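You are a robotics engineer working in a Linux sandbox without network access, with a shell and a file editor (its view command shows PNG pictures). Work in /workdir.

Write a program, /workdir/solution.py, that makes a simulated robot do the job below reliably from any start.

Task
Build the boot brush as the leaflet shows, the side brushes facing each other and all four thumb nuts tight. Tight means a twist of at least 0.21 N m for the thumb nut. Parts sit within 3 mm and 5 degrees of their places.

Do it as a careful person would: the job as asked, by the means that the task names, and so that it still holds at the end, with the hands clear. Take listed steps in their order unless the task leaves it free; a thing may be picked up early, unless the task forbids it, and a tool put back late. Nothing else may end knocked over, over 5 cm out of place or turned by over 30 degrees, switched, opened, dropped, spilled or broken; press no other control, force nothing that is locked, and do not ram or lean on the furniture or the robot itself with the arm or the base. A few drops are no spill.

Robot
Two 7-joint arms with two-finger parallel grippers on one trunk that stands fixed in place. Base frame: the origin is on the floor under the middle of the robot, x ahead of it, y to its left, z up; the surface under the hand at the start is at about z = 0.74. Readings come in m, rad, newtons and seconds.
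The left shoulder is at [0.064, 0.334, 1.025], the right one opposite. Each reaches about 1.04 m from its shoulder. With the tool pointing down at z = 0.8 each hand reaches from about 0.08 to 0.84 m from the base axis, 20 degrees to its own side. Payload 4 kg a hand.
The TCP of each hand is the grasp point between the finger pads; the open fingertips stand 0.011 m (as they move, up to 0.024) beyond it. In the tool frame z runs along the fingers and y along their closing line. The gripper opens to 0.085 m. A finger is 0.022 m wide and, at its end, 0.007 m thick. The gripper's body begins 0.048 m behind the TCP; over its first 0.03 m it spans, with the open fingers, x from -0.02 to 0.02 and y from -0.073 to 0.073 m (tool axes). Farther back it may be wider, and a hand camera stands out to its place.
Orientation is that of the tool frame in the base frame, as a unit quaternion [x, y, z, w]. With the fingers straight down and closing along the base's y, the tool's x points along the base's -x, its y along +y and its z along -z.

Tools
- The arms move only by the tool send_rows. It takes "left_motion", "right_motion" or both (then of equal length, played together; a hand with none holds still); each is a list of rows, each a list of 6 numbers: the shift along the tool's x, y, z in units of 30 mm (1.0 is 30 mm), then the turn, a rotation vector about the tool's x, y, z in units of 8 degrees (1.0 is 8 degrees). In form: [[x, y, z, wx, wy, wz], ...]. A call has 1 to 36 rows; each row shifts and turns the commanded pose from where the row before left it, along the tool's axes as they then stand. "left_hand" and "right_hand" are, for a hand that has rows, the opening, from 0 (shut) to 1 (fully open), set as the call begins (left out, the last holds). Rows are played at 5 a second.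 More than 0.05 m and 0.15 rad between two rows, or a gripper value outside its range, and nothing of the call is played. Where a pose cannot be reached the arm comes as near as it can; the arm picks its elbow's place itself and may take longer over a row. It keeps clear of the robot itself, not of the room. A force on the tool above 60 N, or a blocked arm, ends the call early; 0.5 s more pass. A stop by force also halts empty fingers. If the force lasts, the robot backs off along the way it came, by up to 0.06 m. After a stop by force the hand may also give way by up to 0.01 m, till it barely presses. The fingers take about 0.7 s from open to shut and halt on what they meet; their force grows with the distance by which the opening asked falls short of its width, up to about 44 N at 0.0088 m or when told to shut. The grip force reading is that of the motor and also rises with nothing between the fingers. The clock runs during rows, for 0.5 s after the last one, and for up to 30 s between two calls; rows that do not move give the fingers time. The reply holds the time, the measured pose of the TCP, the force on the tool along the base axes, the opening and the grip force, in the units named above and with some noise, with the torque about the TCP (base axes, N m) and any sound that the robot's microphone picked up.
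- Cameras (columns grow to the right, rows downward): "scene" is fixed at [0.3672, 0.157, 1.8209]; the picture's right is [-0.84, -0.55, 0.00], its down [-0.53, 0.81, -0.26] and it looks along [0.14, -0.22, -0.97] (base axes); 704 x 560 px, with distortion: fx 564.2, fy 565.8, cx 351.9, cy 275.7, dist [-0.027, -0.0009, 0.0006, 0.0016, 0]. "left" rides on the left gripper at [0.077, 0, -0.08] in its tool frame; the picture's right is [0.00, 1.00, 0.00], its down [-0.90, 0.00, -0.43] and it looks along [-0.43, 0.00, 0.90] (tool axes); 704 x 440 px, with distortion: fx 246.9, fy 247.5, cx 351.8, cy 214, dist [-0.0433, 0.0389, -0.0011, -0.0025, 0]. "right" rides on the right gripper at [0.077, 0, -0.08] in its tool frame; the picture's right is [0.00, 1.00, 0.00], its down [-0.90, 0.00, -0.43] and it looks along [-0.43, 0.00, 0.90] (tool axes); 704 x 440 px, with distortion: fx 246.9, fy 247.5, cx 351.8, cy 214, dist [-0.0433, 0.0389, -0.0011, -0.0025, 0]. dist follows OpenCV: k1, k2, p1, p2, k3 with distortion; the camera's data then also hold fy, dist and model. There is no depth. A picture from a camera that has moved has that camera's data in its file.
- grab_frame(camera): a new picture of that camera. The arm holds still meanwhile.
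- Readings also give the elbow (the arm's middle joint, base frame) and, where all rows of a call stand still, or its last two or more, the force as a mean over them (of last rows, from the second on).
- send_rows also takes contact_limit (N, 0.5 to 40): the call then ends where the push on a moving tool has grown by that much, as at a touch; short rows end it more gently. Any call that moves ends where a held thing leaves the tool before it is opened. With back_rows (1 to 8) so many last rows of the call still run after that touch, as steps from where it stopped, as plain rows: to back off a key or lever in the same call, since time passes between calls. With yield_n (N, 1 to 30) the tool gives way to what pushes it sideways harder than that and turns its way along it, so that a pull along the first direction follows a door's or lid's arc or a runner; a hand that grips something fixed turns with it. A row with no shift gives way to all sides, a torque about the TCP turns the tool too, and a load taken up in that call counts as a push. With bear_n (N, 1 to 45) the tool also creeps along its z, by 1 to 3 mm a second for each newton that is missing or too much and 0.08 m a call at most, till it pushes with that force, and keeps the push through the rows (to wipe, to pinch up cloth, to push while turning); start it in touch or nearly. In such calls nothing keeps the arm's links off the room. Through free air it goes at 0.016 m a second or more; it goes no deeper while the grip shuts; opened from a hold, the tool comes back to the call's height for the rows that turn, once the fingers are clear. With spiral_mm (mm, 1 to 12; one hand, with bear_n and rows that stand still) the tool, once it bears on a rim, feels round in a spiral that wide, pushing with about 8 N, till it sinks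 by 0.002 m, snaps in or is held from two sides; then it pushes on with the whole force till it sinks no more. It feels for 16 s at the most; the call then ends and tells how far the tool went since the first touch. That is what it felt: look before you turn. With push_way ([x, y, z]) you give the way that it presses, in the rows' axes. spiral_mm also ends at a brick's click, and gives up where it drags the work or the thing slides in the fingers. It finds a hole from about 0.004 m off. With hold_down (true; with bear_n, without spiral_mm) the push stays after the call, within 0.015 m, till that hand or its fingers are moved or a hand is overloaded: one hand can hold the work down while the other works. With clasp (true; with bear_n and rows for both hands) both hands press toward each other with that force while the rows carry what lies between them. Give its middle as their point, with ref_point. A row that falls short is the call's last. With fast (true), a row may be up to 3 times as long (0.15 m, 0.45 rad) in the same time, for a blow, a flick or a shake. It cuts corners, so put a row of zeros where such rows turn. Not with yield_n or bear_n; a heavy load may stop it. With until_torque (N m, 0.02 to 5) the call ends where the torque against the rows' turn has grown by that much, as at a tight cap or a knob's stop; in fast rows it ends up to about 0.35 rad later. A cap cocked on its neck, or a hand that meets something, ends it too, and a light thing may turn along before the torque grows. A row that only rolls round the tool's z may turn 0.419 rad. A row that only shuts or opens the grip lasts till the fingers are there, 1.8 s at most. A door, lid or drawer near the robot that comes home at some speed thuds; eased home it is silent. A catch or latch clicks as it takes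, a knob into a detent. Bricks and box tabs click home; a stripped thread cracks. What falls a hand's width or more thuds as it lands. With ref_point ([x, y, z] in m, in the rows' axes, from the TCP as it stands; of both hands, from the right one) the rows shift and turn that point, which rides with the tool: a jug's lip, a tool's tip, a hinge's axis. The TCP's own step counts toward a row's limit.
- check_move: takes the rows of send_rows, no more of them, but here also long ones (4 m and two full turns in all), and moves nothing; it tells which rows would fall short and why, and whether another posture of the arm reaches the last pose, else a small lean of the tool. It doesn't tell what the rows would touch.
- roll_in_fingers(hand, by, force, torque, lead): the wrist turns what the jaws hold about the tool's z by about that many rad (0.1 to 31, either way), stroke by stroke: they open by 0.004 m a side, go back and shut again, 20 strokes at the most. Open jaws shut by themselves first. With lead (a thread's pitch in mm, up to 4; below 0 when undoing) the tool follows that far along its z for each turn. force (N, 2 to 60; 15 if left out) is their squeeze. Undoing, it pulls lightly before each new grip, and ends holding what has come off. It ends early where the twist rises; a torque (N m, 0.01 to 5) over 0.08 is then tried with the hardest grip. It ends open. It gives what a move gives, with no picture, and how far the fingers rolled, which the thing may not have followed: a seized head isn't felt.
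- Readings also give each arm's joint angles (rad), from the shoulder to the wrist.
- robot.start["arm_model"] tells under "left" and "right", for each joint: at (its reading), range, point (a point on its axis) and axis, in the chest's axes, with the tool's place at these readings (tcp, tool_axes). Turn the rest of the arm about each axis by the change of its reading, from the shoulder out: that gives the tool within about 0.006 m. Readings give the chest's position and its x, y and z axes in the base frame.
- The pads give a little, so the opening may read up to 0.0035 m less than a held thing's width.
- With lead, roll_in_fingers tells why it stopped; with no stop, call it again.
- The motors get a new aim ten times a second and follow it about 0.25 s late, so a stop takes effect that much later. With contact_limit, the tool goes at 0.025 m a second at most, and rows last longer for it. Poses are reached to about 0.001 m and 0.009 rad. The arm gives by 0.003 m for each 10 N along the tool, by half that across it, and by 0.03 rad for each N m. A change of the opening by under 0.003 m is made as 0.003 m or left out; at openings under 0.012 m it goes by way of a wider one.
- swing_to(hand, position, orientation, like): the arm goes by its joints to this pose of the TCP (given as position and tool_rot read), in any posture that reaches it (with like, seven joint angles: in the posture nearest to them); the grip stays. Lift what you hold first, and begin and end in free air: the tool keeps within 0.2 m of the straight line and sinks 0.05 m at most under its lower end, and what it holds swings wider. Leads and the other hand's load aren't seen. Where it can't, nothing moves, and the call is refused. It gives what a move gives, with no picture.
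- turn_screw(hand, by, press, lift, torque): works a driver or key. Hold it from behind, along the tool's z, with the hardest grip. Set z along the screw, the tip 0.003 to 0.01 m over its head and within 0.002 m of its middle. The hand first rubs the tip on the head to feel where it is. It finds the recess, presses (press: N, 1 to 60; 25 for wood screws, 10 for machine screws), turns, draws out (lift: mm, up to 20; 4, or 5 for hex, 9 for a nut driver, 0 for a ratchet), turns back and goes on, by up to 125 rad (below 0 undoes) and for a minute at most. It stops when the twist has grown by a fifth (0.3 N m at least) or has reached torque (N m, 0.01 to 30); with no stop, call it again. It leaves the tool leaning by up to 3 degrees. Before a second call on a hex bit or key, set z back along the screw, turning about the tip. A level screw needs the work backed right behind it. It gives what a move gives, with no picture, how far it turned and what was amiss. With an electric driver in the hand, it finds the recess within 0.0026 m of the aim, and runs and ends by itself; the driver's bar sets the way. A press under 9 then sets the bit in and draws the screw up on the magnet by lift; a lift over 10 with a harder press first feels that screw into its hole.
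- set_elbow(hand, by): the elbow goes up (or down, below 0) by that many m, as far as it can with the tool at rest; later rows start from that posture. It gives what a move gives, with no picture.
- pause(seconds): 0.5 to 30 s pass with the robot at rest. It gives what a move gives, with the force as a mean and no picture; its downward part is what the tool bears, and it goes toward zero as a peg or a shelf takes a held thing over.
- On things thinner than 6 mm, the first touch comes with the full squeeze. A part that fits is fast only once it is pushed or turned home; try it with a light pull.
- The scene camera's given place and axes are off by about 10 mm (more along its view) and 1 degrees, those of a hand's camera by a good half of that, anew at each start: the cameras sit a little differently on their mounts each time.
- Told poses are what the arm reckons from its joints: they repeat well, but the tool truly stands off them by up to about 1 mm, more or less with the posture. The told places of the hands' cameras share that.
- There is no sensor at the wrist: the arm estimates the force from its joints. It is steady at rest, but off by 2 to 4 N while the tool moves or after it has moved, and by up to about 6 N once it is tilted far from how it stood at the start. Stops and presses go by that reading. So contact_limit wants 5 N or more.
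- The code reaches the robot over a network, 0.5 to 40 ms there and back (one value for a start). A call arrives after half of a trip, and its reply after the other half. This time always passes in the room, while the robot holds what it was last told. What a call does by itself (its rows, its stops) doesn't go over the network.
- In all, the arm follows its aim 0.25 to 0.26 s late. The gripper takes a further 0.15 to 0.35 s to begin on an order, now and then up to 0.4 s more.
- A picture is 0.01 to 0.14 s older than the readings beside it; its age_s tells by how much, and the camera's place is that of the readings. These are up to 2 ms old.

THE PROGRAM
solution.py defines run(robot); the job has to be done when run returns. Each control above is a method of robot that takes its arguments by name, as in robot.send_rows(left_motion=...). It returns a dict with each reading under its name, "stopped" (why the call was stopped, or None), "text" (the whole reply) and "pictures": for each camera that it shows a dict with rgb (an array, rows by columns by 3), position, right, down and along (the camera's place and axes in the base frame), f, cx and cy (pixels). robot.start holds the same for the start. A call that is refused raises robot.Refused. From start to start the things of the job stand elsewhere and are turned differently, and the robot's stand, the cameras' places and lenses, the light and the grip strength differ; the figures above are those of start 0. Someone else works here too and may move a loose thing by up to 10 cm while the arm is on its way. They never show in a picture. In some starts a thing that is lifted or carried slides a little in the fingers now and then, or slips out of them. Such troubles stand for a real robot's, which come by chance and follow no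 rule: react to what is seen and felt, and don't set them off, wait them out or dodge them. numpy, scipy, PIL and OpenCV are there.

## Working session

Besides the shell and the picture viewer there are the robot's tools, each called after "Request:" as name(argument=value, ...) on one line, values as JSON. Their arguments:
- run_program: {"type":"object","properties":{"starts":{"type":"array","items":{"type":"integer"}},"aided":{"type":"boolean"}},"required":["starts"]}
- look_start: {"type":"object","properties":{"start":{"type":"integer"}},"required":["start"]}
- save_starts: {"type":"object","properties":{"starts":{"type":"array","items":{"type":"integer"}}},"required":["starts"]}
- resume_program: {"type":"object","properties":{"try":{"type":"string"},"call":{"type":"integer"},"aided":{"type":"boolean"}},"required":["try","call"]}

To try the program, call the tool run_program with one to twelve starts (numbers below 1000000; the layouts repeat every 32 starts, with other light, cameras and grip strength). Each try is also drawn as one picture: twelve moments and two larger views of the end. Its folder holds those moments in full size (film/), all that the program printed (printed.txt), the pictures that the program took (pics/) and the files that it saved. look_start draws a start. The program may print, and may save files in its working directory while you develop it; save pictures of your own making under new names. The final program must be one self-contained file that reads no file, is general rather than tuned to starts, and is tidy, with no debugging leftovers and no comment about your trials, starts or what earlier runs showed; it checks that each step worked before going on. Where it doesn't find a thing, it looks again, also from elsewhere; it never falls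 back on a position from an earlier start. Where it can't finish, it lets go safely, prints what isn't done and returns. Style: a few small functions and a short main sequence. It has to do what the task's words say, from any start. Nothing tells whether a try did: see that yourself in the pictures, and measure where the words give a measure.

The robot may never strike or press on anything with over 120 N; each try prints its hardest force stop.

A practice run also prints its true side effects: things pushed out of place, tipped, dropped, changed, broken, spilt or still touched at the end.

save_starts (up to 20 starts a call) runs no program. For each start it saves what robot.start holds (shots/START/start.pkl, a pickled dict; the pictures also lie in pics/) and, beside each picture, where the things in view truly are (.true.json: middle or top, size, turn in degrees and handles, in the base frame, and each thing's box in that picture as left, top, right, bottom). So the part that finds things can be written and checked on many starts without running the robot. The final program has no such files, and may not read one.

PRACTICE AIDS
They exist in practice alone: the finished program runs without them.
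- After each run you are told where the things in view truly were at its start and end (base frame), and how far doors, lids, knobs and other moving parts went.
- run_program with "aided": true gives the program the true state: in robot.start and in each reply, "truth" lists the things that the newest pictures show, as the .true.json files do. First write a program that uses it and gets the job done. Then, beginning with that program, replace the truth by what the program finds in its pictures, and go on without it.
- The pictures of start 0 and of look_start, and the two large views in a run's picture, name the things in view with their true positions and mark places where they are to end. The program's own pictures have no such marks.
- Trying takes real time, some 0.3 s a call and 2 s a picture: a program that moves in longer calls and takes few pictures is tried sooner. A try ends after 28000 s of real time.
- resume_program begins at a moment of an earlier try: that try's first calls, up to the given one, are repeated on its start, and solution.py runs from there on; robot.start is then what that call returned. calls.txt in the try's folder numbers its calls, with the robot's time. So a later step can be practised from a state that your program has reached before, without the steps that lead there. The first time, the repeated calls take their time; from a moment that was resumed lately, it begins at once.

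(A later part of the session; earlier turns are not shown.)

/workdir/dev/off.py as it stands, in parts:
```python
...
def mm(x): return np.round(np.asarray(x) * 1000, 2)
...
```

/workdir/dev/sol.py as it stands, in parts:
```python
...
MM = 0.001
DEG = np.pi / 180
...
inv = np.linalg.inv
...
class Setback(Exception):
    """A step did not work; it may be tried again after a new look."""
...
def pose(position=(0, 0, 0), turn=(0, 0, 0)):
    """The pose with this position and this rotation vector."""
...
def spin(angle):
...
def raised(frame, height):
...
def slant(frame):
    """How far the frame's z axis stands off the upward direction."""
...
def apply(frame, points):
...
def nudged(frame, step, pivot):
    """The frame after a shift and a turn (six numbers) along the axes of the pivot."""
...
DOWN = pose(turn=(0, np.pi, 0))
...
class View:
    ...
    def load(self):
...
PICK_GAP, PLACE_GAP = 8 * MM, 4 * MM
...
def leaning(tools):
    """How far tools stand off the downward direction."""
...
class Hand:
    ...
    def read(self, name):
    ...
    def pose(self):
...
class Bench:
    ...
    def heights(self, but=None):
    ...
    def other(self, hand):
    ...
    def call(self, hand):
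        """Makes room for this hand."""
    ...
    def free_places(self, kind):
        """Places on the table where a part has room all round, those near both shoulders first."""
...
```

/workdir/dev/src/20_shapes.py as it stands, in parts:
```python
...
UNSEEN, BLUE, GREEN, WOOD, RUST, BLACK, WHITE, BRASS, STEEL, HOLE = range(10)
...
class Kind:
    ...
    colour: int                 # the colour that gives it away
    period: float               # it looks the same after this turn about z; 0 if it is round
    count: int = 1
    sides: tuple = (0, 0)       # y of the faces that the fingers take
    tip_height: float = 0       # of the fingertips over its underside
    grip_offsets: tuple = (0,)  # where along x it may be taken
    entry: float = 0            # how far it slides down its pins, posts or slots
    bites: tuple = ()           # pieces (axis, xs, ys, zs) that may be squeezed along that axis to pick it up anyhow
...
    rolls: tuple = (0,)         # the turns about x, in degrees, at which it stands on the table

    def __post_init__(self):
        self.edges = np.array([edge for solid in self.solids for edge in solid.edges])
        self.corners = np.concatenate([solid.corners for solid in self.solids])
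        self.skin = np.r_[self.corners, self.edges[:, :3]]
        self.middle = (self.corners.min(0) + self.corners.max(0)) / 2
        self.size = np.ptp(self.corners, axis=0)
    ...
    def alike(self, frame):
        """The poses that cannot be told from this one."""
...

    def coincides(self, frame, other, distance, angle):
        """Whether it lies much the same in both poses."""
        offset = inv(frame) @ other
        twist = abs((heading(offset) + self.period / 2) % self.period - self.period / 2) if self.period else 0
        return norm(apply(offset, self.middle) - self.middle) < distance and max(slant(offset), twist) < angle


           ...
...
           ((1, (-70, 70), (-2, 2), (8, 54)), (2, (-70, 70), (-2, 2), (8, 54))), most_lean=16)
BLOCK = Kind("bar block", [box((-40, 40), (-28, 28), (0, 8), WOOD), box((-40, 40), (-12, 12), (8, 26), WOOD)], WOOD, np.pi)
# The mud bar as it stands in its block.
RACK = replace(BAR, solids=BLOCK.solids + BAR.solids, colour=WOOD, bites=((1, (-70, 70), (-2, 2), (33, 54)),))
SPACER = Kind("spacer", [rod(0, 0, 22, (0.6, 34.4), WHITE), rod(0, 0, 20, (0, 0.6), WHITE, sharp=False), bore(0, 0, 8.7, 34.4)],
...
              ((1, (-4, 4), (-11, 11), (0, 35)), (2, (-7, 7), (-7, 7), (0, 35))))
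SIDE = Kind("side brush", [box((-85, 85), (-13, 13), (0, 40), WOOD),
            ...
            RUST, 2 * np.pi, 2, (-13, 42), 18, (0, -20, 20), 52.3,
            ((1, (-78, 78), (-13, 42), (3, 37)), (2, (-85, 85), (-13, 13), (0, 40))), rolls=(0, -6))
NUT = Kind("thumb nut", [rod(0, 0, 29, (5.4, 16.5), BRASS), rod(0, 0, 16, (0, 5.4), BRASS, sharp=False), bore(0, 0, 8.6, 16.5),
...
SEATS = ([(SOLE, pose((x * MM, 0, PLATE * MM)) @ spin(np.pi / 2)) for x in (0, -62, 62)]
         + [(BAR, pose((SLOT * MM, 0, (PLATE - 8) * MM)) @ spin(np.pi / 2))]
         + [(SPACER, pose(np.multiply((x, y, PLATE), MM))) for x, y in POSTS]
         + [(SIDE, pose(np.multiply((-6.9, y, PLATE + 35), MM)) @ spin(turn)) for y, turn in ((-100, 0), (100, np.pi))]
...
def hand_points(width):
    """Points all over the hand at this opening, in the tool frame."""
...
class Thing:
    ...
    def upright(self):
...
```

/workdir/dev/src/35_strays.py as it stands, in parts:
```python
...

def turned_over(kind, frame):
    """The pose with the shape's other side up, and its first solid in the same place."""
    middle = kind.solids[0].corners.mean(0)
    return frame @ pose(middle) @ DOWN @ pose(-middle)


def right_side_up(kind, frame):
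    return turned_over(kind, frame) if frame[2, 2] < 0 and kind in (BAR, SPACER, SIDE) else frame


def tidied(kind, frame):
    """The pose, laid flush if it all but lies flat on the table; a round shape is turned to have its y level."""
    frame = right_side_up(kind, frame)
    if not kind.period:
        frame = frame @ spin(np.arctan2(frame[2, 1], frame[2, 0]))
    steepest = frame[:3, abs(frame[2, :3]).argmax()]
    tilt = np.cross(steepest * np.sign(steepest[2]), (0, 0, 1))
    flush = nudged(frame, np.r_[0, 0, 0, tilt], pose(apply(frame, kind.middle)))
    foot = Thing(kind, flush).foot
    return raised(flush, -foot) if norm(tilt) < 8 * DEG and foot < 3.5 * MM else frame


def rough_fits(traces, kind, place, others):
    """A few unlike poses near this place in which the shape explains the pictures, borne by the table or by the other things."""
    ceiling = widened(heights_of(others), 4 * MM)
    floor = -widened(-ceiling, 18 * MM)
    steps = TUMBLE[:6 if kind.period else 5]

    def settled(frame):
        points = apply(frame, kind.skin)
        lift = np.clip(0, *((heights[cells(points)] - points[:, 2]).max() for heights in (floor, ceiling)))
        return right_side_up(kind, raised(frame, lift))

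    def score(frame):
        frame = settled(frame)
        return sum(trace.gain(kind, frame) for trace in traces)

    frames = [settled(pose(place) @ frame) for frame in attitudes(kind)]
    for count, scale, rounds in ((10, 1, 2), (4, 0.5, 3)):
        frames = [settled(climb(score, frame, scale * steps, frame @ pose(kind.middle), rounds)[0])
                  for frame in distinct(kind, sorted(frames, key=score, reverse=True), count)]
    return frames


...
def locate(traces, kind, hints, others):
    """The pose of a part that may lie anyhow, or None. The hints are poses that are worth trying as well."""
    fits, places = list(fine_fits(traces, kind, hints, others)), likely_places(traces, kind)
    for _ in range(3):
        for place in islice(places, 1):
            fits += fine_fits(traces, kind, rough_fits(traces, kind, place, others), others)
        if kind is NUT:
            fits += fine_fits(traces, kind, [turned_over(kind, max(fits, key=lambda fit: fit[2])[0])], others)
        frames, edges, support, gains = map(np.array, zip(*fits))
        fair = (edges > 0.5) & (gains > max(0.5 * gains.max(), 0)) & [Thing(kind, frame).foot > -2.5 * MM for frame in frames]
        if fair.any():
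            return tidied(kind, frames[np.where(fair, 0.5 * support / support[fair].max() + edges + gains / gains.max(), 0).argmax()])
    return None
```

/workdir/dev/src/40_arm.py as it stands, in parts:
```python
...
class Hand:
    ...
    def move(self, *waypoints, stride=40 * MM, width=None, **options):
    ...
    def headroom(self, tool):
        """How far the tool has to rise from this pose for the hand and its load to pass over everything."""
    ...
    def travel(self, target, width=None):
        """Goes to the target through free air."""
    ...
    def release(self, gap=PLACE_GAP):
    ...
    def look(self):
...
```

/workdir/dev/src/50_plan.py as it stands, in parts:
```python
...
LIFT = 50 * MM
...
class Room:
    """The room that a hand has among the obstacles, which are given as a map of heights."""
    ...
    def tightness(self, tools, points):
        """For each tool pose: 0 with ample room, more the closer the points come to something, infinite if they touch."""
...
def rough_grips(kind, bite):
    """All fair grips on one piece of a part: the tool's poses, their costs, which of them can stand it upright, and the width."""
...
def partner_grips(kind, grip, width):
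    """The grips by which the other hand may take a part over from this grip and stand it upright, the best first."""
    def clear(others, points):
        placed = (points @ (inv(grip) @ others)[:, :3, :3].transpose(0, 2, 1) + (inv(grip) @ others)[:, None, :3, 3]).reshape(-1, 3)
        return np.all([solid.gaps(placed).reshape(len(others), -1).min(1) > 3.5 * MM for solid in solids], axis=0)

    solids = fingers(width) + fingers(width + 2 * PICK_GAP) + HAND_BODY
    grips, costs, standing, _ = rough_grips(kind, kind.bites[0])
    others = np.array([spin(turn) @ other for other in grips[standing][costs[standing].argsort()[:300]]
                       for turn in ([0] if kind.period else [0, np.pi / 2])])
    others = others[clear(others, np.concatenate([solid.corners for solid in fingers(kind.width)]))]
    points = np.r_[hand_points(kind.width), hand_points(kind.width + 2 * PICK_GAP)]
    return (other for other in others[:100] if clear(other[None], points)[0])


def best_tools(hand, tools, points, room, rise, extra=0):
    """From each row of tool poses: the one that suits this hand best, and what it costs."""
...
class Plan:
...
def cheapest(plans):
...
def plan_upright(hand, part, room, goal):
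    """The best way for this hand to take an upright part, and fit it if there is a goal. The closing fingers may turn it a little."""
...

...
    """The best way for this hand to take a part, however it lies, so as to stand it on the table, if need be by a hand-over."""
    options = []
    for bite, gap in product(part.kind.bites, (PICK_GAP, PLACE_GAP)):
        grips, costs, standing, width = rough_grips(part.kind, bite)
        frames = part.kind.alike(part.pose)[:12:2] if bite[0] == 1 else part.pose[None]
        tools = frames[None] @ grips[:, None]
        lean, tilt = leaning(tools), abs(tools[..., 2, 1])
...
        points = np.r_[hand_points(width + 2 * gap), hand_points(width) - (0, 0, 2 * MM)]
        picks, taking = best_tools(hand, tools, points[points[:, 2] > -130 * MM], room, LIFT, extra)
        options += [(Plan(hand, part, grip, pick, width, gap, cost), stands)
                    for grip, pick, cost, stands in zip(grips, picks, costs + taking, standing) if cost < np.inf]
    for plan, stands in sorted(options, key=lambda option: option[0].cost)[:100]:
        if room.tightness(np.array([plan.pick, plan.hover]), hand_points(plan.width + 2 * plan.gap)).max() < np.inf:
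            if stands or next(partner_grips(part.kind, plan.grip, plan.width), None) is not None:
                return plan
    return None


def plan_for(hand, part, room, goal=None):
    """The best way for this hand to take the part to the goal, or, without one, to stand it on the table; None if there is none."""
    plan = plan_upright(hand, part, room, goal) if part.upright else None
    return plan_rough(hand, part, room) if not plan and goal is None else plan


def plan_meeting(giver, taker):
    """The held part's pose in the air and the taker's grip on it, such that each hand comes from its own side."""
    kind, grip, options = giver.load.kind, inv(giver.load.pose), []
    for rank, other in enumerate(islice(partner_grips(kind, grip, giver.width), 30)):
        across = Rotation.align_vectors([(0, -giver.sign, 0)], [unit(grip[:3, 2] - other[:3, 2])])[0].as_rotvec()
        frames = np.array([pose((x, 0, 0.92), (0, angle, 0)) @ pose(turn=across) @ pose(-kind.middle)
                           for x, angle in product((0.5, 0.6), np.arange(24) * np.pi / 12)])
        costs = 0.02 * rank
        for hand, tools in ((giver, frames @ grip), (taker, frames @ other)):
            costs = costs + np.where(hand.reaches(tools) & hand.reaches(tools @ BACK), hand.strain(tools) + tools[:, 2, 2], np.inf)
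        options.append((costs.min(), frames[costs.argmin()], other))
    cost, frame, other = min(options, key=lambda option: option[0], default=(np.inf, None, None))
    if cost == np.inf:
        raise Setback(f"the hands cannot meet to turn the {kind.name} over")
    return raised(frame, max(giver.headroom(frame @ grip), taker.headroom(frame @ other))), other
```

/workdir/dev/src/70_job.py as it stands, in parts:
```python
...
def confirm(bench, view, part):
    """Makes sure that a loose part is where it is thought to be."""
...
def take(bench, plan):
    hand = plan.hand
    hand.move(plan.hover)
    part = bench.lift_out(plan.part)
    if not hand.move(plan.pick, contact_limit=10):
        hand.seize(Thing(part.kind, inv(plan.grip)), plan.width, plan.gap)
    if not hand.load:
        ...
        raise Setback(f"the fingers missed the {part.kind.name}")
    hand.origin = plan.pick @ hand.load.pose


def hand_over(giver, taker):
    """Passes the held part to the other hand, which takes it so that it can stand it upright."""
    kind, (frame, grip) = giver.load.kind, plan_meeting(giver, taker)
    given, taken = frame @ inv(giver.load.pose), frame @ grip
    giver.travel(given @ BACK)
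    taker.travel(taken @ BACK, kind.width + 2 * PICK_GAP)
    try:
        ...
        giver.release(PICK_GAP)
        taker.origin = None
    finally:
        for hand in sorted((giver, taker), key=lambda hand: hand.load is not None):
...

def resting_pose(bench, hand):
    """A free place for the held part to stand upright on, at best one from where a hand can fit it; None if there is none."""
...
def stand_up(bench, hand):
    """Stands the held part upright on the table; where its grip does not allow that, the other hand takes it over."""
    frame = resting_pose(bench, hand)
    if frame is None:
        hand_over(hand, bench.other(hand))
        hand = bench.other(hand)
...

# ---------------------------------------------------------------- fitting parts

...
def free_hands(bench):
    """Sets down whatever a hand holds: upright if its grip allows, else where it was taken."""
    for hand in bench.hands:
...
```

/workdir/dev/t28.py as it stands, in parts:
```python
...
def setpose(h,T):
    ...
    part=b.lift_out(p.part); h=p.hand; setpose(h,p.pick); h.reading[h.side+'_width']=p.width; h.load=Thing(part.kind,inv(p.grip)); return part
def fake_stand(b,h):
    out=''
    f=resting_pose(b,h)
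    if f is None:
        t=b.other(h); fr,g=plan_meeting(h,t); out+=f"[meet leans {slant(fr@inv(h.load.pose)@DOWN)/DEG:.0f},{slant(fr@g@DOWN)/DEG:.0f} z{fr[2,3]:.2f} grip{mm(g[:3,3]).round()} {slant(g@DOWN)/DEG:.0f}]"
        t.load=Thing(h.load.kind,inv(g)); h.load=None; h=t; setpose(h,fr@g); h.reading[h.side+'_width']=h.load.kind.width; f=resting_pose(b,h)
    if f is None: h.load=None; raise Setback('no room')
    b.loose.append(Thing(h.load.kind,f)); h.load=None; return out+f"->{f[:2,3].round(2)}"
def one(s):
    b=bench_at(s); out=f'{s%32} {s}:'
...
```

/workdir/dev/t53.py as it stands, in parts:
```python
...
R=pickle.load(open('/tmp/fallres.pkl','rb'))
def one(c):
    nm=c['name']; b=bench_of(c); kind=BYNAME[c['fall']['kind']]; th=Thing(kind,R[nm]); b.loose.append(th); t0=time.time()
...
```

```bash
cd /workdir; python3 - <<'EOF'
def sub(path, old, new, count=1):
    s=open(path).read()
    assert s.count(old)>=1, (path, old)
    open(path,'w').write(s.replace(old,new) if count==0 else s.replace(old,new,count))
p='dev/src/50_plan.py'
t=open(p).read()
a=t.index("def plan_rough("); b=t.index("def plan_for(")
t=t[:a]+'''def plan_rough(hand, part, room):
    """The best way for this hand to take a part, however it lies, so as to stand it on the table, if need be by a hand-over."""
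    kind, options = part.kind, []
    ways_up = [part.pose, kind.turned_over(part.pose)] if kind.reversible else [part.pose]
    for bite, gap in product(kind.bites, (PICK_GAP, PLACE_GAP)):
        grips, costs, standing, width = rough_grips(kind, bite)
        tools = np.concatenate([kind.alike(frame)[:12:2] if bite[0] == 1 else [frame] for frame in ways_up])[None] @ grips[:, None]
        lean, tilt = leaning(tools), abs(tools[..., 2, 1])
        extra = np.where((lean < 58 * DEG) & (tilt < 0.75), 1 + lean ** 2 + 3 * tilt + 1.5 * (gap < PICK_GAP), np.inf)
        points = np.r_[hand_points(width + 2 * gap), hand_points(width) - (0, 0, 2 * MM)]
        picks, taking = best_tools(hand, tools, points[points[:, 2] > -130 * MM], room, LIFT, extra)
        options += [(Plan(hand, part, grip, pick, width, gap, cost), stands)
                    for grip, pick, cost, stands in zip(grips, picks, costs + taking, standing) if cost < np.inf]
    options.sort(key=lambda option: option[0].cost)
    for plan, stands in options[:30] + options[30::1 + len(options) // 100]:
        if room.tightness(np.array([plan.pick, plan.hover]), hand_points(plan.width + 2 * plan.gap)).max() < np.inf:
            if stands or next(partner_grips(kind, plan.grip, plan.width), None) is not None:
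                return plan
    return None


'''+t[b:]
open(p,'w').write(t)
s='dev/src/20_shapes.py'
sub(s,"    most_lean: float","    reversible: bool = False    # whether it is the same upside down\n    most_lean: float")
sub(s,"(8, 54))), most_lean=16)","(8, 54))), reversible=True, most_lean=16)")
sub(s,"colour=WOOD, bites=","colour=WOOD, reversible=False, bites=")
sub(s,"(-7, 7), (0, 35))))","(-7, 7), (0, 35))), reversible=True)")
sub(s,"(0, 40))), rolls=","(0, 40))), reversible=True, rolls=")
sub(s,'''    def coincides(''','''    def turned_over(self, frame):
        """The pose with the other side up, and the first solid in the same place."""
        middle = self.solids[0].corners.mean(0)
        return frame @ pose(middle) @ DOWN @ pose(-middle)

    def coincides(''')
p='dev/src/35_strays.py'
t=open(p).read()
a=t.index("def turned_over("); b=t.index("def tidied(")
t=t[:a]+'''def right_side_up(kind, frame):
    return kind.turned_over(frame) if kind.reversible and frame[2, 2] < 0 else frame


'''+t[b:]
t=t.replace("turned_over(kind, max(","kind.turned_over(max(")
open(p,'w').write(t)
EOF
bash dev/build.sh; cd dev; export OMP_NUM_THREADS=1 OPENBLAS_NUM_THREADS=1; time python3 t53.py so sp th mu | grep -v " s[012]: " | cut -c1-190 | grep -E "spacer|NO PLAN|mud"
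```

```text
225_41 mud ba at [0.56 0.14] foot13 s12: l w4 gap8 lean1 tilt0 tip[-1.  0. 29.] c1.2 t1 ->[0.52 0.4 ] t1
225_49 spacer at [0.78 0.04] foot0 s90: l w22 gap8 lean45 tilt0 tip[ 3.  0. 13.] c2.7 t4 ->[ 0.5  -0.14] t4
225_71 spacer at [ 0.52 -0.18] foot0 s90: r w22 gap8 lean45 tilt0 tip[-3.  0. 13.] c2.7 t11 ->[ 0.46 -0.14] t11
227_33 mud ba at [0.65 0.07] foot40 s23: l w4 gap8 lean28 tilt22 tip[-23.   0.  24.] c2.7 t0 ->[0.5  0.24] t0
227_61 spacer at [ 0.51 -0.24] foot0 s90: l w22 gap8 lean45 tilt0 tip[ 3.  0. 11.] c2.9 t8 ->[ 0.44 -0.04] t8
231_35 mud ba at [ 0.48 -0.08] foot14 s34: r w4 gap8 lean35 tilt34 tip[-50.   0.  38.] c4.7 t0 ->[0.46 0.22] t0
239_69 thumb  at [ 0.58 -0.12] foot21 s102: NO PLAN
245_51 spacer at [ 0.6  -0.33] foot0 s90: r w22 gap8 lean34 tilt0 tip[ 3.  0. 15.] c2.9 t1 ->[0.4  0.18] t1
245_86 thumb  at [ 0.67 -0.18] foot0 s90: NO PLAN
246_28 sole b at [0.51 0.03] foot13 s117: NO PLAN
246_37 mud ba at [0.68 0.05] foot-3 s84: NO PLAN
246_45 spacer at [0.59 0.04] foot12 s87: NO PLAN
246_72 spacer at [ 0.43 -0.19] foot0 s90: r w22 gap8 lean34 tilt0 tip[ 3.  0. 15.] c2.8 t11 ->[0.4  0.16] t11
249_35 spacer at [ 0.35 -0.06] foot0 s90: l w22 gap8 lean45 tilt0 tip[-3.  0. 13.] c2.7 t2 ->[ 0.4  -0.02] t2
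253_37 mud ba at [0.67 0.07] foot0 s90: l w46 gap8 lean0 tilt0 tip[ 0.  2. 31.] c5.7 t0 [meet leans 47,47 z0.90 grip[49.  0. 49.] 0]->[0.46 0.14] t1
253_64 spacer at [ 0.7  -0.18] foot0 s90: NO PLAN
real	1m7.019s
user	2m6.638s
sys	0m0.815s
```

```bash
cd /workdir; python3 - <<'EOF'
def sub(path, old, new, count=1):
    s=open(path).read()
    assert s.count(old)>=1, (path, old)
    open(path,'w').write(s.replace(old,new) if count==0 else s.replace(old,new,count))
p='dev/src/35_strays.py'
t=open(p).read()
a=t.index("def tidied("); b=t.index("def rough_fits(")
t=t[:a]+'''def level_y(kind, frame):
    """The pose, turned to have its y level if the shape is round."""
    return frame if kind.period else frame @ spin(np.arctan2(frame[2, 1], frame[2, 0]))


def laid_flat(kind, frame):
    """The nearest pose in which the shape lies flat on the table."""
    axis = max(level_y(kind, frame)[:3, :3].T, key=lambda axis: abs(axis[2]))
    tilt = Rotation.align_vectors([(0, 0, np.sign(axis[2]))], [axis])[0].as_rotvec()
    frame = nudged(frame, np.r_[0, 0, 0, tilt], pose(apply(frame, kind.middle)))
    return raised(frame, -Thing(kind, frame).foot)


def tidied(kind, frame):
    """The pose with the right side up, and laid flat if it all but lies so."""
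    frame = level_y(kind, right_side_up(kind, frame))
    flat = laid_flat(kind, frame)
    return flat if kind.coincides(frame, flat, 3.5 * MM, 8 * DEG) else frame


'''+t[b:]
open(p,'w').write(t)
p='dev/src/50_plan.py'
sub(p,'''    others = np.array([spin(turn) @ other for other in grips[standing][costs[standing].argsort()[:300]]
                       for turn in ([0] if kind.period else [0, np.pi / 2])])
''','''    steep = standing & (leaning(grips) < 25 * DEG)
    others = np.array([spin(turn) @ other for other in grips[steep][costs[steep].argsort()]
                       for turn in ([0] if kind.period else [0, np.pi / 2])])
''')
sub(p,"others[:100] if clear","others[:60] if clear")
sub(p,'''    options.sort(key=lambda option: option[0].cost)
    for plan, stands in options[:30] + options[30::1 + len(options) // 100]:
        if room.tightness(np.array([plan.pick, plan.hover]), hand_points(plan.width + 2 * plan.gap)).max() < np.inf:
            if stands or next(partner_grips(kind, plan.grip, plan.width), None) is not None:
                return plan
    return None
''','''    options.sort(key=lambda option: option[0].cost)
    options = [(plan, stands) for plan, stands in options[:30] + options[30::1 + len(options) // 30]
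               if room.tightness(np.array([plan.pick, plan.hover]), hand_points(plan.width + 2 * plan.gap)).max() < np.inf]
    for plan, stands in options:
        if stands or next(partner_grips(kind, plan.grip, plan.width), None) is not None:
            return plan
    return cheapest(replace(plan, cost=plan.cost + 2) for plan, _ in options)
''')
sub(p,'''so as to stand it on the table, if need be by a hand-over."""''','''at best so that it or the other hand can stand it upright."""''')
sub(p,'''such that each hand comes from its own side."""''','''such that each hand comes from its own side; or None."""''')
sub(p,'''    if cost == np.inf:
        raise Setback(f"the hands cannot meet to turn the {kind.name} over")
    return raised(frame, max(giver.headroom(frame @ grip), taker.headroom(frame @ other))), other
''','''    return (raised(frame, max(giver.headroom(frame @ grip), taker.headroom(frame @ other))), other) if cost < np.inf else None
''')
a='dev/src/40_arm.py'
t=open(a).read(); import re
t=re.sub(r"        self.origin = None .*\n","",t); open(a,'w').write(t)
j='dev/src/70_job.py'
t=open(j).read()
t=t.replace("    hand.origin = plan.pick @ hand.load.pose\n","").replace("        taker.origin = None\n","")
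t=t.replace("def hand_over(giver, taker):","def hand_over(giver, taker, frame, grip):")
t=t.replace('''    kind, (frame, grip) = giver.load.kind, plan_meeting(giver, taker)
    given, taken = frame @ inv(giver.load.pose), frame @ grip
''','''    kind, given, taken = giver.load.kind, frame @ inv(giver.load.pose), frame @ grip
''')
a=t.index("def resting_pose("); b=t.index("# ---------------------------------------------------------------- fitting parts")
t=t[:a]+'''def resting_poses(bench, hand, attitude):
    """The poses at free places, with this side of it down, in which the hand can set its part down; the handiest first."""
    kind = hand.load.kind
    centred = pose((*-apply(attitude, kind.middle)[:2], 0)) @ attitude
    frames = np.array([pose((*place, 0), (0, 0, angle)) @ centred
                       for place, angle in product(bench.free_places(kind)[:80], np.arange(12) * np.pi / 6)]).reshape(-1, 4, 4)
    costs = best_tools(hand, (frames @ inv(hand.load.pose))[:, None], hand_points(hand.width + 2 * PLACE_GAP) - (0, 0, 2 * MM),
                       Room(bench.heights()), LIFT)[1] + 0.0005 * np.arange(len(frames))
    return list(frames[costs.argsort()[:(costs < np.inf).sum()]])


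def can_stand(hand):
    """Whether the hand's grip lets it stand its part upright."""
    return hand.load.pose[2, 2] < -0.5 and abs(hand.load.pose[1, 2]) < 0.1


def resting_pose(bench, hand):
    """Where the held part is best set down: upright and so that a hand can fit it from there, else as it hangs."""
    kind, room = hand.load.kind, Room(bench.heights())
    goal = bench.base.pose @ next(seat for number, (wanted, seat) in enumerate(SEATS) if wanted is kind and number not in bench.fitted)
    frames = resting_poses(bench, hand, laid_flat(kind, np.eye(4))) if can_stand(hand) else []
    for frame in frames[:120]:
        if any(plan_upright(other, Thing(kind, frame), room, goal) for other in bench.hands):
            return frame
    frames = frames or resting_poses(bench, hand, laid_flat(kind, DOWN @ hand.load.pose))
    if not frames:
        raise Setback(f"there is no room to set the {kind.name} down")
    return frames[0]


def put_down(bench, hand):
    """Sets the held part down on the table, and makes sure that it stays there."""
    kind, frame = hand.load.kind, resting_pose(bench, hand)
    part, target = Thing(kind, tidied(kind, frame)), frame @ inv(hand.load.pose)
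    bench.call(hand)
    hand.travel(raised(target, 30 * MM))
    hand.move(raised(target, -10 * MM), stride=3 * MM, contact_limit=7)
    hand.release()
    hand.move(raised(hand.pose, LIFT), stride=10 * MM)
    bench.loose.append(part)
    confirm(bench, hand.look(), part)


def stand_up(bench, hand):
    """Sets the held part down; where its grip does not let it stand upright, the other hand takes it over first."""
    meeting = None if can_stand(hand) else plan_meeting(hand, bench.other(hand))
    if meeting:
        hand_over(hand, bench.other(hand), *meeting)
    put_down(bench, bench.other(hand) if meeting else hand)


'''+t[b:]
t=t.replace('''            frame = resting_pose(bench, hand)
            put_down(bench, hand, hand.origin if frame is None else frame)
''','''            put_down(bench, hand)
''').replace('"""Sets down whatever a hand holds: upright if its grip allows, else where it was taken."""','"""Lifts the hands clear and sets down whatever they hold."""')
open(j,'w').write(t)
t=open('dev/t28.py').read()
a=t.index("def fake_stand"); b=t.index("def one(")
t=t[:a]+'''def fake_stand(b,h):
    out=''; t=b.other(h)
    m=None if can_stand(h) else plan_meeting(h,t)
    if m:
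        fr,g=m; out+=f"[meet leans {slant(fr@inv(h.load.pose)@DOWN)/DEG:.0f},{slant(fr@g@DOWN)/DEG:.0f} z{fr[2,3]:.2f} grip{mm(g[:3,3]).round()} {slant(g@DOWN)/DEG:.0f}]"
        t.load=Thing(h.load.kind,inv(g)); h.load=None; h=t; setpose(h,fr@g); h.reading[h.side+'_width']=h.load.kind.width
    f=resting_pose(b,h)
    b.loose.append(Thing(h.load.kind,f)); h.load=None; return out+f"->{f[:2,3].round(2)} s{slant(f)/DEG:.0f}"
'''+t[b:]
open('dev/t28.py','w').write(t)
EOF
bash dev/build.sh; cd dev; export OMP_NUM_THREADS=1 OPENBLAS_NUM_THREADS=1; time python3 t53.py so sp th mu | grep -v " s[012]: " | cut -c1-190
```

```text
225_41 mud ba at [0.56 0.14] foot13 s12: l w4 gap8 lean1 tilt0 tip[-1.  0. 29.] c1.2 t1 ->[0.52 0.4 ] s0 t1
225_49 spacer at [0.78 0.04] foot0 s90: l w22 gap8 lean45 tilt0 tip[ 3.  0. 13.] c2.7 t3 ->[ 0.5  -0.14] s0 t3
225_62 thumb  at [0.58 0.15] foot27 s91: l w30 gap8 lean35 tilt0 tip[-8.  0. 15.] c3.8 t1 ->[ 0.46 -0.2 ] s0 t1
225_71 spacer at [ 0.52 -0.18] foot0 s90: r w22 gap8 lean45 tilt0 tip[-3.  0. 13.] c2.7 t8 ->[ 0.46 -0.14] s0 t8
225_82 thumb  at [ 0.49 -0.31] foot0 s180: r w30 gap8 lean0 tilt0 tip[ 0.  0. 15.] c5.1 t1 [meet leans 90,90 z0.96 grip[-0. -0. 28.] 0]->[ 0.46 -0.16] s0 t2
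227_33 mud ba at [0.65 0.07] foot40 s23: l w4 gap8 lean28 tilt22 tip[-23.   0.  24.] c2.7 t0 ->[0.5  0.24] s0 t0
227_53 thumb  at [ 0.55 -0.43] foot0 s180: r w30 gap8 lean0 tilt0 tip[ 0.  0. 15.] c5.2 t1 [meet leans 90,90 z0.96 grip[-0. -0. 28.] 0]->[0.44 0.  ] s0 t1
227_61 spacer at [ 0.51 -0.24] foot0 s90: l w22 gap8 lean45 tilt0 tip[ 3.  0. 11.] c2.9 t4 ->[ 0.44 -0.04] s0 t4
230_81 thumb  at [ 0.63 -0.18] foot41 s121: r w30 gap8 lean3 tilt0 tip[-3.  0. 11.] c5.3 t1 [meet leans 62,62 z0.92 grip[-0. -0. 28.] 0]->[0.4 0. ] s0 t1
231_35 mud ba at [ 0.48 -0.08] foot14 s34: r w4 gap8 lean35 tilt34 tip[-50.   0.  38.] c4.7 t0 ->[0.46 0.22] s0 t0
239_69 thumb  at [ 0.58 -0.12] foot21 s102: NO PLAN
245_51 spacer at [ 0.6  -0.33] foot0 s90: r w22 gap8 lean34 tilt0 tip[ 3.  0. 15.] c2.9 t1 ->[0.4  0.18] s0 t2
245_86 thumb  at [ 0.67 -0.18] foot0 s90: r w30 gap8 lean11 tilt0 tip[-7.  0. 15.] c6.8 t3 ->[0.39 0.  ] s90 t3
246_28 sole b at [0.51 0.03] foot13 s117: NO PLAN
246_37 mud ba at [0.68 0.05] foot-3 s84: NO PLAN
246_45 spacer at [0.59 0.04] foot12 s87: l w22 gap8 lean15 tilt0 tip[-7.  0. 14.] c4.9 t5 [meet leans 51,51 z0.91 grip[-0. -1. 48.] 11]->[0.4  0.14] s0 t6
246_63 thumb  at [ 0.59 -0.15] foot-0 s151: r w30 gap8 lean7 tilt0 tip[-7.  0. 16.] c5.4 t1 [meet leans 79,79 z0.92 grip[-0. -0. 28.] 0]->[0.42 0.14] s0 t2
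246_72 spacer at [ 0.43 -0.19] foot0 s90: r w22 gap8 lean34 tilt0 tip[ 3.  0. 15.] c2.8 t7 ->[0.4  0.16] s0 t7
249_35 spacer at [ 0.35 -0.06] foot0 s90: l w22 gap8 lean45 tilt0 tip[-3.  0. 13.] c2.7 t2 ->[ 0.4  -0.02] s0 t2
249_52 thumb  at [ 0.6  -0.37] foot0 s90: r w30 gap8 lean34 tilt0 tip[-8.  0. 15.] c3.2 t1 ->[ 0.44 -0.14] s0 t1
251_90 thumb  at [ 0.5  -0.22] foot0 s180: r w30 gap8 lean0 tilt0 tip[ 0.  0. 15.] c5.1 t2 [meet leans 90,90 z0.96 grip[-0. -0. 28.] 0]->[0.44 0.  ] s0 t2
253_28 sole b at [ 0.59 -0.11] foot13 s21: l w32 gap8 lean21 tilt21 tip[53.  0. 15.] c4.4 t1 ->[0.44 0.14] s0 t1
253_37 mud ba at [0.67 0.07] foot0 s90: l w46 gap8 lean0 tilt0 tip[ 0.  2. 31.] c5.7 t0 [meet leans 47,47 z0.90 grip[49.  0. 49.] 0]->[0.46 0.14] s0 t1
253_64 spacer at [ 0.7  -0.18] foot0 s90: r w22 gap8 lean11 tilt0 tip[-7.  0. 14.] c4.7 t2 [meet leans 51,51 z0.91 grip[-0. -1. 48.] 11]->[0.4 0. ] s0 t3
real	0m50.299s
user	1m36.643s
sys	0m0.816s
```

```bash
cd /workdir; ls; ls dev dev/src; wc -l dev/src/*.py; cat dev/build.sh; ls runs | tail -30
```

```text
dev
pics
runs
shots
solution.py
start0
dev:
bad46.py
build.sh
corr0R.npy
dbg.py
drop.py
e1.py
e2.py
e3.py
e4.py
e5.py
ex.py
explib.py
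fall.py
geo.py
mkset.py
mont.py
off.py
short.py
sol.py
src
src_v1
stub.py
t1.py
t10.py
t11.py
t12.py
t13.py
t14.py
t15.py
t16.py
t17.py
t18.py
t19.py
t1b.py
t2.py
t20.py
t21.py
t22.py
t23.py
t24.py
t25.py
t26.py
t27.py
t28.py
t29.py
t3.py
t30.py
t31.py
t32.py
t33.py
t34.py
t35.py
t36.py
t37.py
t38.py
t39.py
t4.py
t40.py
t41.py
t42.py
t43.py
t44.py
t45.py
t46.py
t47.py
t48.py
t5.py
t50.py
t51.py
t52.py
t53.py
t6.py
t7.py
t8.py
t9.py
trace.py
truth.py

dev/src:
10_geometry.py
20_shapes.py
25_maps.py
30_vision.py
35_strays.py
40_arm.py
50_plan.py
60_bench.py
70_job.py
   89 dev/src/10_geometry.py
  212 dev/src/20_shapes.py
   32 dev/src/25_maps.py
  358 dev/src/30_vision.py
  138 dev/src/35_strays.py
  188 dev/src/40_arm.py
  178 dev/src/50_plan.py
  191 dev/src/60_bench.py
  394 dev/src/70_job.py
 1780 total
#!/bin/bash
# usage: build.sh [extra files appended]
cd /workdir; cat dev/src/[0-9]*.py > dev/sol.py; cat dev/sol.py "$@" > solution.py; python3 -c "import ast;ast.parse(open('solution.py').read())"
021_start206
021_start207
021_start208
021_start209
021_start210
021_start211
022_start212
022_start213
022_start214
022_start215
022_start216
022_start217
022_start218
022_start219
022_start220
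022_start221
022_start222
022_start223
023_start225
023_start227
023_start230
023_start231
023_start232
023_start239
023_start245
023_start246
023_start248
023_start249
023_start251
023_start253
```

```bash
cd /workdir; cat dev/src/0*.py dev/src/10_geometry.py dev/src/20_shapes.py 2>/dev/null
```

```text
"""Builds the boot brush as its leaflet shows: sole brushes, mud bar, spacers, side brushes, thumb nuts.

Things are found by fitting their shapes to the hand cameras' pictures, after each camera has been
calibrated on the base plate. Poses are 4 x 4 matrices in metres; shapes are written in millimetres.
"""
from dataclasses import dataclass, replace
from functools import lru_cache
from itertools import islice, product

import cv2
import numpy as np
from scipy.ndimage import gaussian_filter
from scipy.spatial.transform import Rotation

MM = 0.001
DEG = np.pi / 180
TABLE = 0.74
inv = np.linalg.inv
norm = np.linalg.norm


class Setback(Exception):
    """A step did not work; it may be tried again after a new look."""


# ---------------------------------------------------------------- geometry

def pose(position=(0, 0, 0), turn=(0, 0, 0)):
    """The pose with this position and this rotation vector."""
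    matrix = np.eye(4)
    matrix[:3, :3] = cv2.Rodrigues(np.array(turn, float))[0]
    matrix[:3, 3] = position
    return matrix


def spin(angle):
    return pose(turn=(0, 0, angle))


def raised(frame, height):
    return pose((0, 0, height)) @ frame


def turn_of(frame):
    return Rotation.from_matrix(frame[:3, :3]).as_rotvec()


def heading(frame):
    return np.arctan2(frame[1, 0], frame[0, 0])


def slant(frame):
    """How far the frame's z axis stands off the upward direction."""
    return np.arccos(np.clip(frame[2, 2], -1, 1))


def levelled(frame, z):
    return pose((*frame[:2, 3], z)) @ spin(heading(frame))


def is_near(frame, other, distance, angle):
    return norm(frame[:3, 3] - other[:3, 3]) < distance and norm(turn_of(inv(frame) @ other)) < angle


def wrap(angle):
    return (angle + np.pi) % (2 * np.pi) - np.pi


def apply(frame, points):
    return np.asarray(points) @ frame[:3, :3].T + frame[:3, 3]


def unit(vectors):
    return vectors / np.maximum(norm(vectors, axis=-1, keepdims=True), 1e-12)


def lattice(low, high, pitch):
    """Points all through a box."""
    return np.array(list(product(*(np.linspace(a, b, int((b - a) / pitch) + 2) for a, b in zip(low, high)))))


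def nudged(frame, step, pivot):
    """The frame after a shift and a turn (six numbers) along the axes of the pivot."""
    return pivot @ pose(step[:3], step[3:]) @ inv(pivot) @ frame


DOWN = pose(turn=(0, np.pi, 0))


# ---------------------------------------------------------------- shapes

UNSEEN, BLUE, GREEN, WOOD, RUST, BLACK, WHITE, BRASS, STEEL, HOLE = range(10)


class Solid:
    """A convex upright prism of one colour. A HOLE is only the mouth of a bore, an UNSEEN one a line on an underside."""

    def __init__(self, outline, low, high, colour, sharp=True, creased=True):
        outline = np.asarray(outline, float)
        self.colour = colour
        bottom, top = (np.c_[outline, np.full(len(outline), z)] * MM for z in (low, high))
        self.corners = np.r_[bottom, top]
        up = np.array([0, 0, 1.0])
        sides = unit(np.cross(np.roll(top, -1, 0) - top, up))
        self.normals = np.r_[sides, [up, -up]]
        self.offsets = np.r_[(sides * top).sum(1), high * MM, -low * MM]
        self.edges = []
        for k in range(len(outline) if sharp else 0):
            following = (k + 1) % len(outline)
            self.add_edge(top[k], top[following], sides[k], -up if colour == UNSEEN else up, creased)
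            if high > low:
                self.add_edge(bottom[k], bottom[following], sides[k], -up, creased)
                self.add_edge(bottom[k], top[k], sides[k], sides[k - 1], crease=False)

    def add_edge(self, start, end, face, other_face, crease):
        """Samples an edge: point, direction, both faces' normals, colour, whether it shows as a crease."""
        length = norm(end - start)
        count = int(np.clip(length / (2.5 * MM), 1, 4 + length / (5 * MM)))
        for share in (np.arange(count) + 0.5) / count:
            self.edges.append(np.r_[start + share * (end - start), (end - start) / length,
                                    face, other_face, self.colour, crease])

    def gaps(self, points):
        """How far each point lies outside this solid, at least."""
        return (points @ self.normals.T - self.offsets).max(1)

    def hides(self, points, eye):
        """Which of the points this solid hides from the eye."""
        depth = self.offsets - 0.2 * MM - points @ self.normals.T
        rate = (eye - points) @ self.normals.T
        crossing = depth / np.where(abs(rate) < 1e-12, 1e-12, rate)
        enter = np.where(rate < 0, crossing, 0).max(1)
        leave = np.where(rate >= 0, crossing, 1).min(1)
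        return np.maximum(enter, 0) < np.minimum(leave, 1)


def box(xs, ys, zs, colour=BLACK, sharp=True, creased=True):
    (x0, x1), (y0, y1) = sorted(xs), sorted(ys)
    return Solid([(x0, y0), (x1, y0), (x1, y1), (x0, y1)], *zs, colour, sharp, creased)


def rod(x, y, diameter, zs, colour, sharp=True):
    angles = np.linspace(0, 2 * np.pi, 12 if diameter < 12 else 32, endpoint=False)
    radius = diameter / 2 / np.cos(angles[1] / 2)
    return Solid(np.c_[x + radius * np.cos(angles), y + radius * np.sin(angles)], *zs, colour, sharp)


def bore(x, y, diameter, z):
    return rod(x, y, diameter, (z, z), HOLE)


def ring_below(diameter):
    return rod(0, 0, diameter, (0, 0), UNSEEN)


@dataclass(eq=False)
class Kind:
    """A kind of thing. Its frame lies under its middle, x along its length; the fingers close along y."""
    name: str
    solids: list
    colour: int                 # the colour that gives it away
    period: float               # it looks the same after this turn about z; 0 if it is round
    count: int = 1
    sides: tuple = (0, 0)       # y of the faces that the fingers take
    tip_height: float = 0       # of the fingertips over its underside
    grip_offsets: tuple = (0,)  # where along x it may be taken
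    entry: float = 0            # how far it slides down its pins, posts or slots
    bites: tuple = ()           # pieces (axis, xs, ys, zs) that may be squeezed along that axis to pick it up anyhow
    reversible: bool = False    # whether it is the same upside down
    most_lean: float = 56       # of the tool, in degrees, as it fits the part
    rolls: tuple = (0,)         # the turns about x, in degrees, at which it stands on the table

    def __post_init__(self):
        self.edges = np.array([edge for solid in self.solids for edge in solid.edges])
        self.corners = np.concatenate([solid.corners for solid in self.solids])
        self.skin = np.r_[self.corners, self.edges[:, :3]]
        self.middle = (self.corners.min(0) + self.corners.max(0)) / 2
        self.size = np.ptp(self.corners, axis=0)
        self.width = (self.sides[1] - self.sides[0]) * MM

    def resting(self, middle, angle, roll=0):
        """The pose in which it stands on the table, with its middle at this place and with this heading."""
        frame = spin(angle) @ pose(turn=(roll * DEG, 0, 0))
        frame[:3, 3] = *(middle[:2] - apply(frame, self.middle)[:2]), TABLE - apply(frame, self.corners)[:, 2].min()
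        return frame

    def alike(self, frame):
        """The poses that cannot be told from this one."""
        return np.array([frame @ spin(angle) for angle in np.arange(0, 2 * np.pi - 0.01, self.period or 15 * DEG)])

    def turned_over(self, frame):
        """The pose with the other side up, and the first solid in the same place."""
        middle = self.solids[0].corners.mean(0)
        return frame @ pose(middle) @ DOWN @ pose(-middle)

    def coincides(self, frame, other, distance, angle):
        """Whether it lies much the same in both poses."""
        offset = inv(frame) @ other
        twist = abs((heading(offset) + self.period / 2) % self.period - self.period / 2) if self.period else 0
        return norm(apply(offset, self.middle) - self.middle) < distance and max(slant(offset), twist) < angle


PLATE = 13.7
PINS = list(product((-62, 0, 62), (-36, 36)))
POSTS = list(product((-66.9, 53.1), (-100, 100)))
SLOT = -114
THREAD = 7.5     # a nut that is set on its post has this far to go

BASE = Kind("base", [box((-129.4, 92.7), (-124.5, 124.5), (0, 12.5), GREEN)]
            + [rod(x, y, 6.4, (22.8, 23.8), WHITE) for x, y in PINS]
            + [rod(x, y, 7.5, (PLATE, 88.5), GREEN) for x, y in POSTS]
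            + [rod(x, y, 7.5, (88.5, 96.7), WHITE) for x, y in POSTS]
            + [rod(x, y, 6, (96.7, 101), WHITE) for x, y in POSTS]
            + [box((SLOT - 8.3, SLOT + 8.3), (58.1 * s, 77.6 * s), (PLATE, 41.3), GREEN) for s in (-1, 1)],
            GREEN, 2 * np.pi)
SOLE = Kind("sole brush", [box((-55, 55), (-18, 18), (0, 15), WOOD, creased=False)]
            + [box((-51, 51), (y - 2.9, y + 2.9), (15, 39), BLACK, sharp=False) for y in (-13.2, -4.4, 4.4, 13.2)],
            BLACK, np.pi, 3, (-18, 18), 3, (0, -15, 15), 10,
            ((1, (-53, 53), (-18, 18), (0, 15)), (1, (-50, 50), (-16, 16), (19, 39)), (2, (-50, 50), (-16, 16), (0, 39))))
BAR = Kind("mud bar", [box((-70, 70), (-2, 2), (8, 53), STEEL, creased=False), box((-69.1, 69.1), (-1.1, 1.1), (54, 54), STEEL)],
           STEEL, np.pi, 1, (-2, 2), 34, (0, -20, 20, -40, 40), 28,
           ((1, (-70, 70), (-2, 2), (8, 54)), (2, (-70, 70), (-2, 2), (8, 54))), reversible=True, most_lean=16)
BLOCK = Kind("bar block", [box((-40, 40), (-28, 28), (0, 8), WOOD), box((-40, 40), (-12, 12), (8, 26), WOOD)], WOOD, np.pi)
# The mud bar as it stands in its block.
RACK = replace(BAR, solids=BLOCK.solids + BAR.solids, colour=WOOD, reversible=False, bites=((1, (-70, 70), (-2, 2), (33, 54)),))
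SPACER = Kind("spacer", [rod(0, 0, 22, (0.6, 34.4), WHITE), rod(0, 0, 20, (0, 0.6), WHITE, sharp=False), bore(0, 0, 8.7, 34.4)],
              WHITE, 0, 4, (-11, 11), 22, (0,), 87.3,
              ((1, (-4, 4), (-11, 11), (0, 35)), (2, (-7, 7), (-7, 7), (0, 35))), reversible=True)
SIDE = Kind("side brush", [box((-85, 85), (-13, 13), (0, 40), WOOD),
                           box((-78, 78), (13, 42), (3, 37), RUST, sharp=False),
                           bore(-60, 0, 9.2, 40), bore(60, 0, 9.2, 40)],
            RUST, 2 * np.pi, 2, (-13, 42), 18, (0, -20, 20), 52.3,
            ((1, (-78, 78), (-13, 42), (3, 37)), (2, (-85, 85), (-13, 13), (0, 40))), reversible=True, rolls=(0, -6))
NUT = Kind("thumb nut", [rod(0, 0, 29, (5.4, 16.5), BRASS), rod(0, 0, 16, (0, 5.4), BRASS, sharp=False), bore(0, 0, 8.6, 16.5),
                        ring_below(8.6), ring_below(16)],
           BRASS, 0, 4, (-15, 15), 4, (0,), 4.8,
           ((1, (-4, 4), (-15, 15), (5.4, 16.5)), (2, (-5.5, 5.5), (-5.5, 5.5), (0, 16.5))), most_lean=1)


SEATS = ([(SOLE, pose((x * MM, 0, PLATE * MM)) @ spin(np.pi / 2)) for x in (0, -62, 62)]
         + [(BAR, pose((SLOT * MM, 0, (PLATE - 8) * MM)) @ spin(np.pi / 2))]
         + [(SPACER, pose(np.multiply((x, y, PLATE), MM))) for x, y in POSTS]
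         + [(SIDE, pose(np.multiply((-6.9, y, PLATE + 35), MM)) @ spin(turn)) for y, turn in ((-100, 0), (100, np.pi))]
         + [(NUT, pose(np.multiply((x, y, PLATE + 75 + THREAD), MM))) for x, y in POSTS])


def fingertip(width):
    """How far the fingertips stand beyond the TCP at this opening."""
    return np.sqrt((57.1 * MM) ** 2 - (width / 2 - 4.9 * MM) ** 2) - 31.8 * MM


def fingers(width):
    """The fingers and their links at this opening, as boxes in the tool frame."""
    half, tip = width / 2 / MM, fingertip(width) / MM
    solids = [box((-20, 20), (-half - 33, half + 33), (-78, -48), sharp=False)]
    for s in (-1, 1):
        solids += [box((-11, 11), (s * half, s * (half + 7.5)), (tip - 7, tip), sharp=False),
                   box((-11, 11), (s * half, s * (half + 13.5)), (tip - 38, tip - 7), sharp=False),
                   box((-18, 18), (s * half * 0.7, s * (half + 31)), (-48, tip - 39), sharp=False)]
    return solids


HAND_BODY = [box((-20, 20), (-72, 72), (-95, -62), sharp=False), rod(0, 0, 84, (-310, -98), BLACK, sharp=False),
             box((40, 100), (-18, 18), (-120, -80), sharp=False), box((-58, -30), (-18, 18), (-120, -82), sharp=False),
             box((35, 86), (-47, 47), (-172, -134), sharp=False)]


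@lru_cache
def hand_points(width):
    """Points all over the hand at this opening, in the tool frame."""
    points = []
    for solid in fingers(width) + HAND_BODY:
        inner = lattice(solid.corners.min(0), solid.corners.max(0), 9 * MM)
        points.append(inner[abs(solid.gaps(inner)) < 3 * MM])
    return np.concatenate(points)


@dataclass(eq=False)
class Thing:
    kind: Kind
    pose: np.ndarray

    @property
    def middle(self):
        return apply(self.pose, self.kind.middle)

    @property
    def foot(self):
        """How far its lowest point is over the table."""
        return apply(self.pose, self.kind.corners)[:, 2].min() - TABLE

    @property
    def upright(self):
        return slant(self.pose) < 7 * DEG and abs(self.foot) < MM


def carried(frame, things):
    """The things, whose poses are given in this frame, in the robot's frame."""
    return [Thing(thing.kind, frame @ thing.pose) for thing in things]
```

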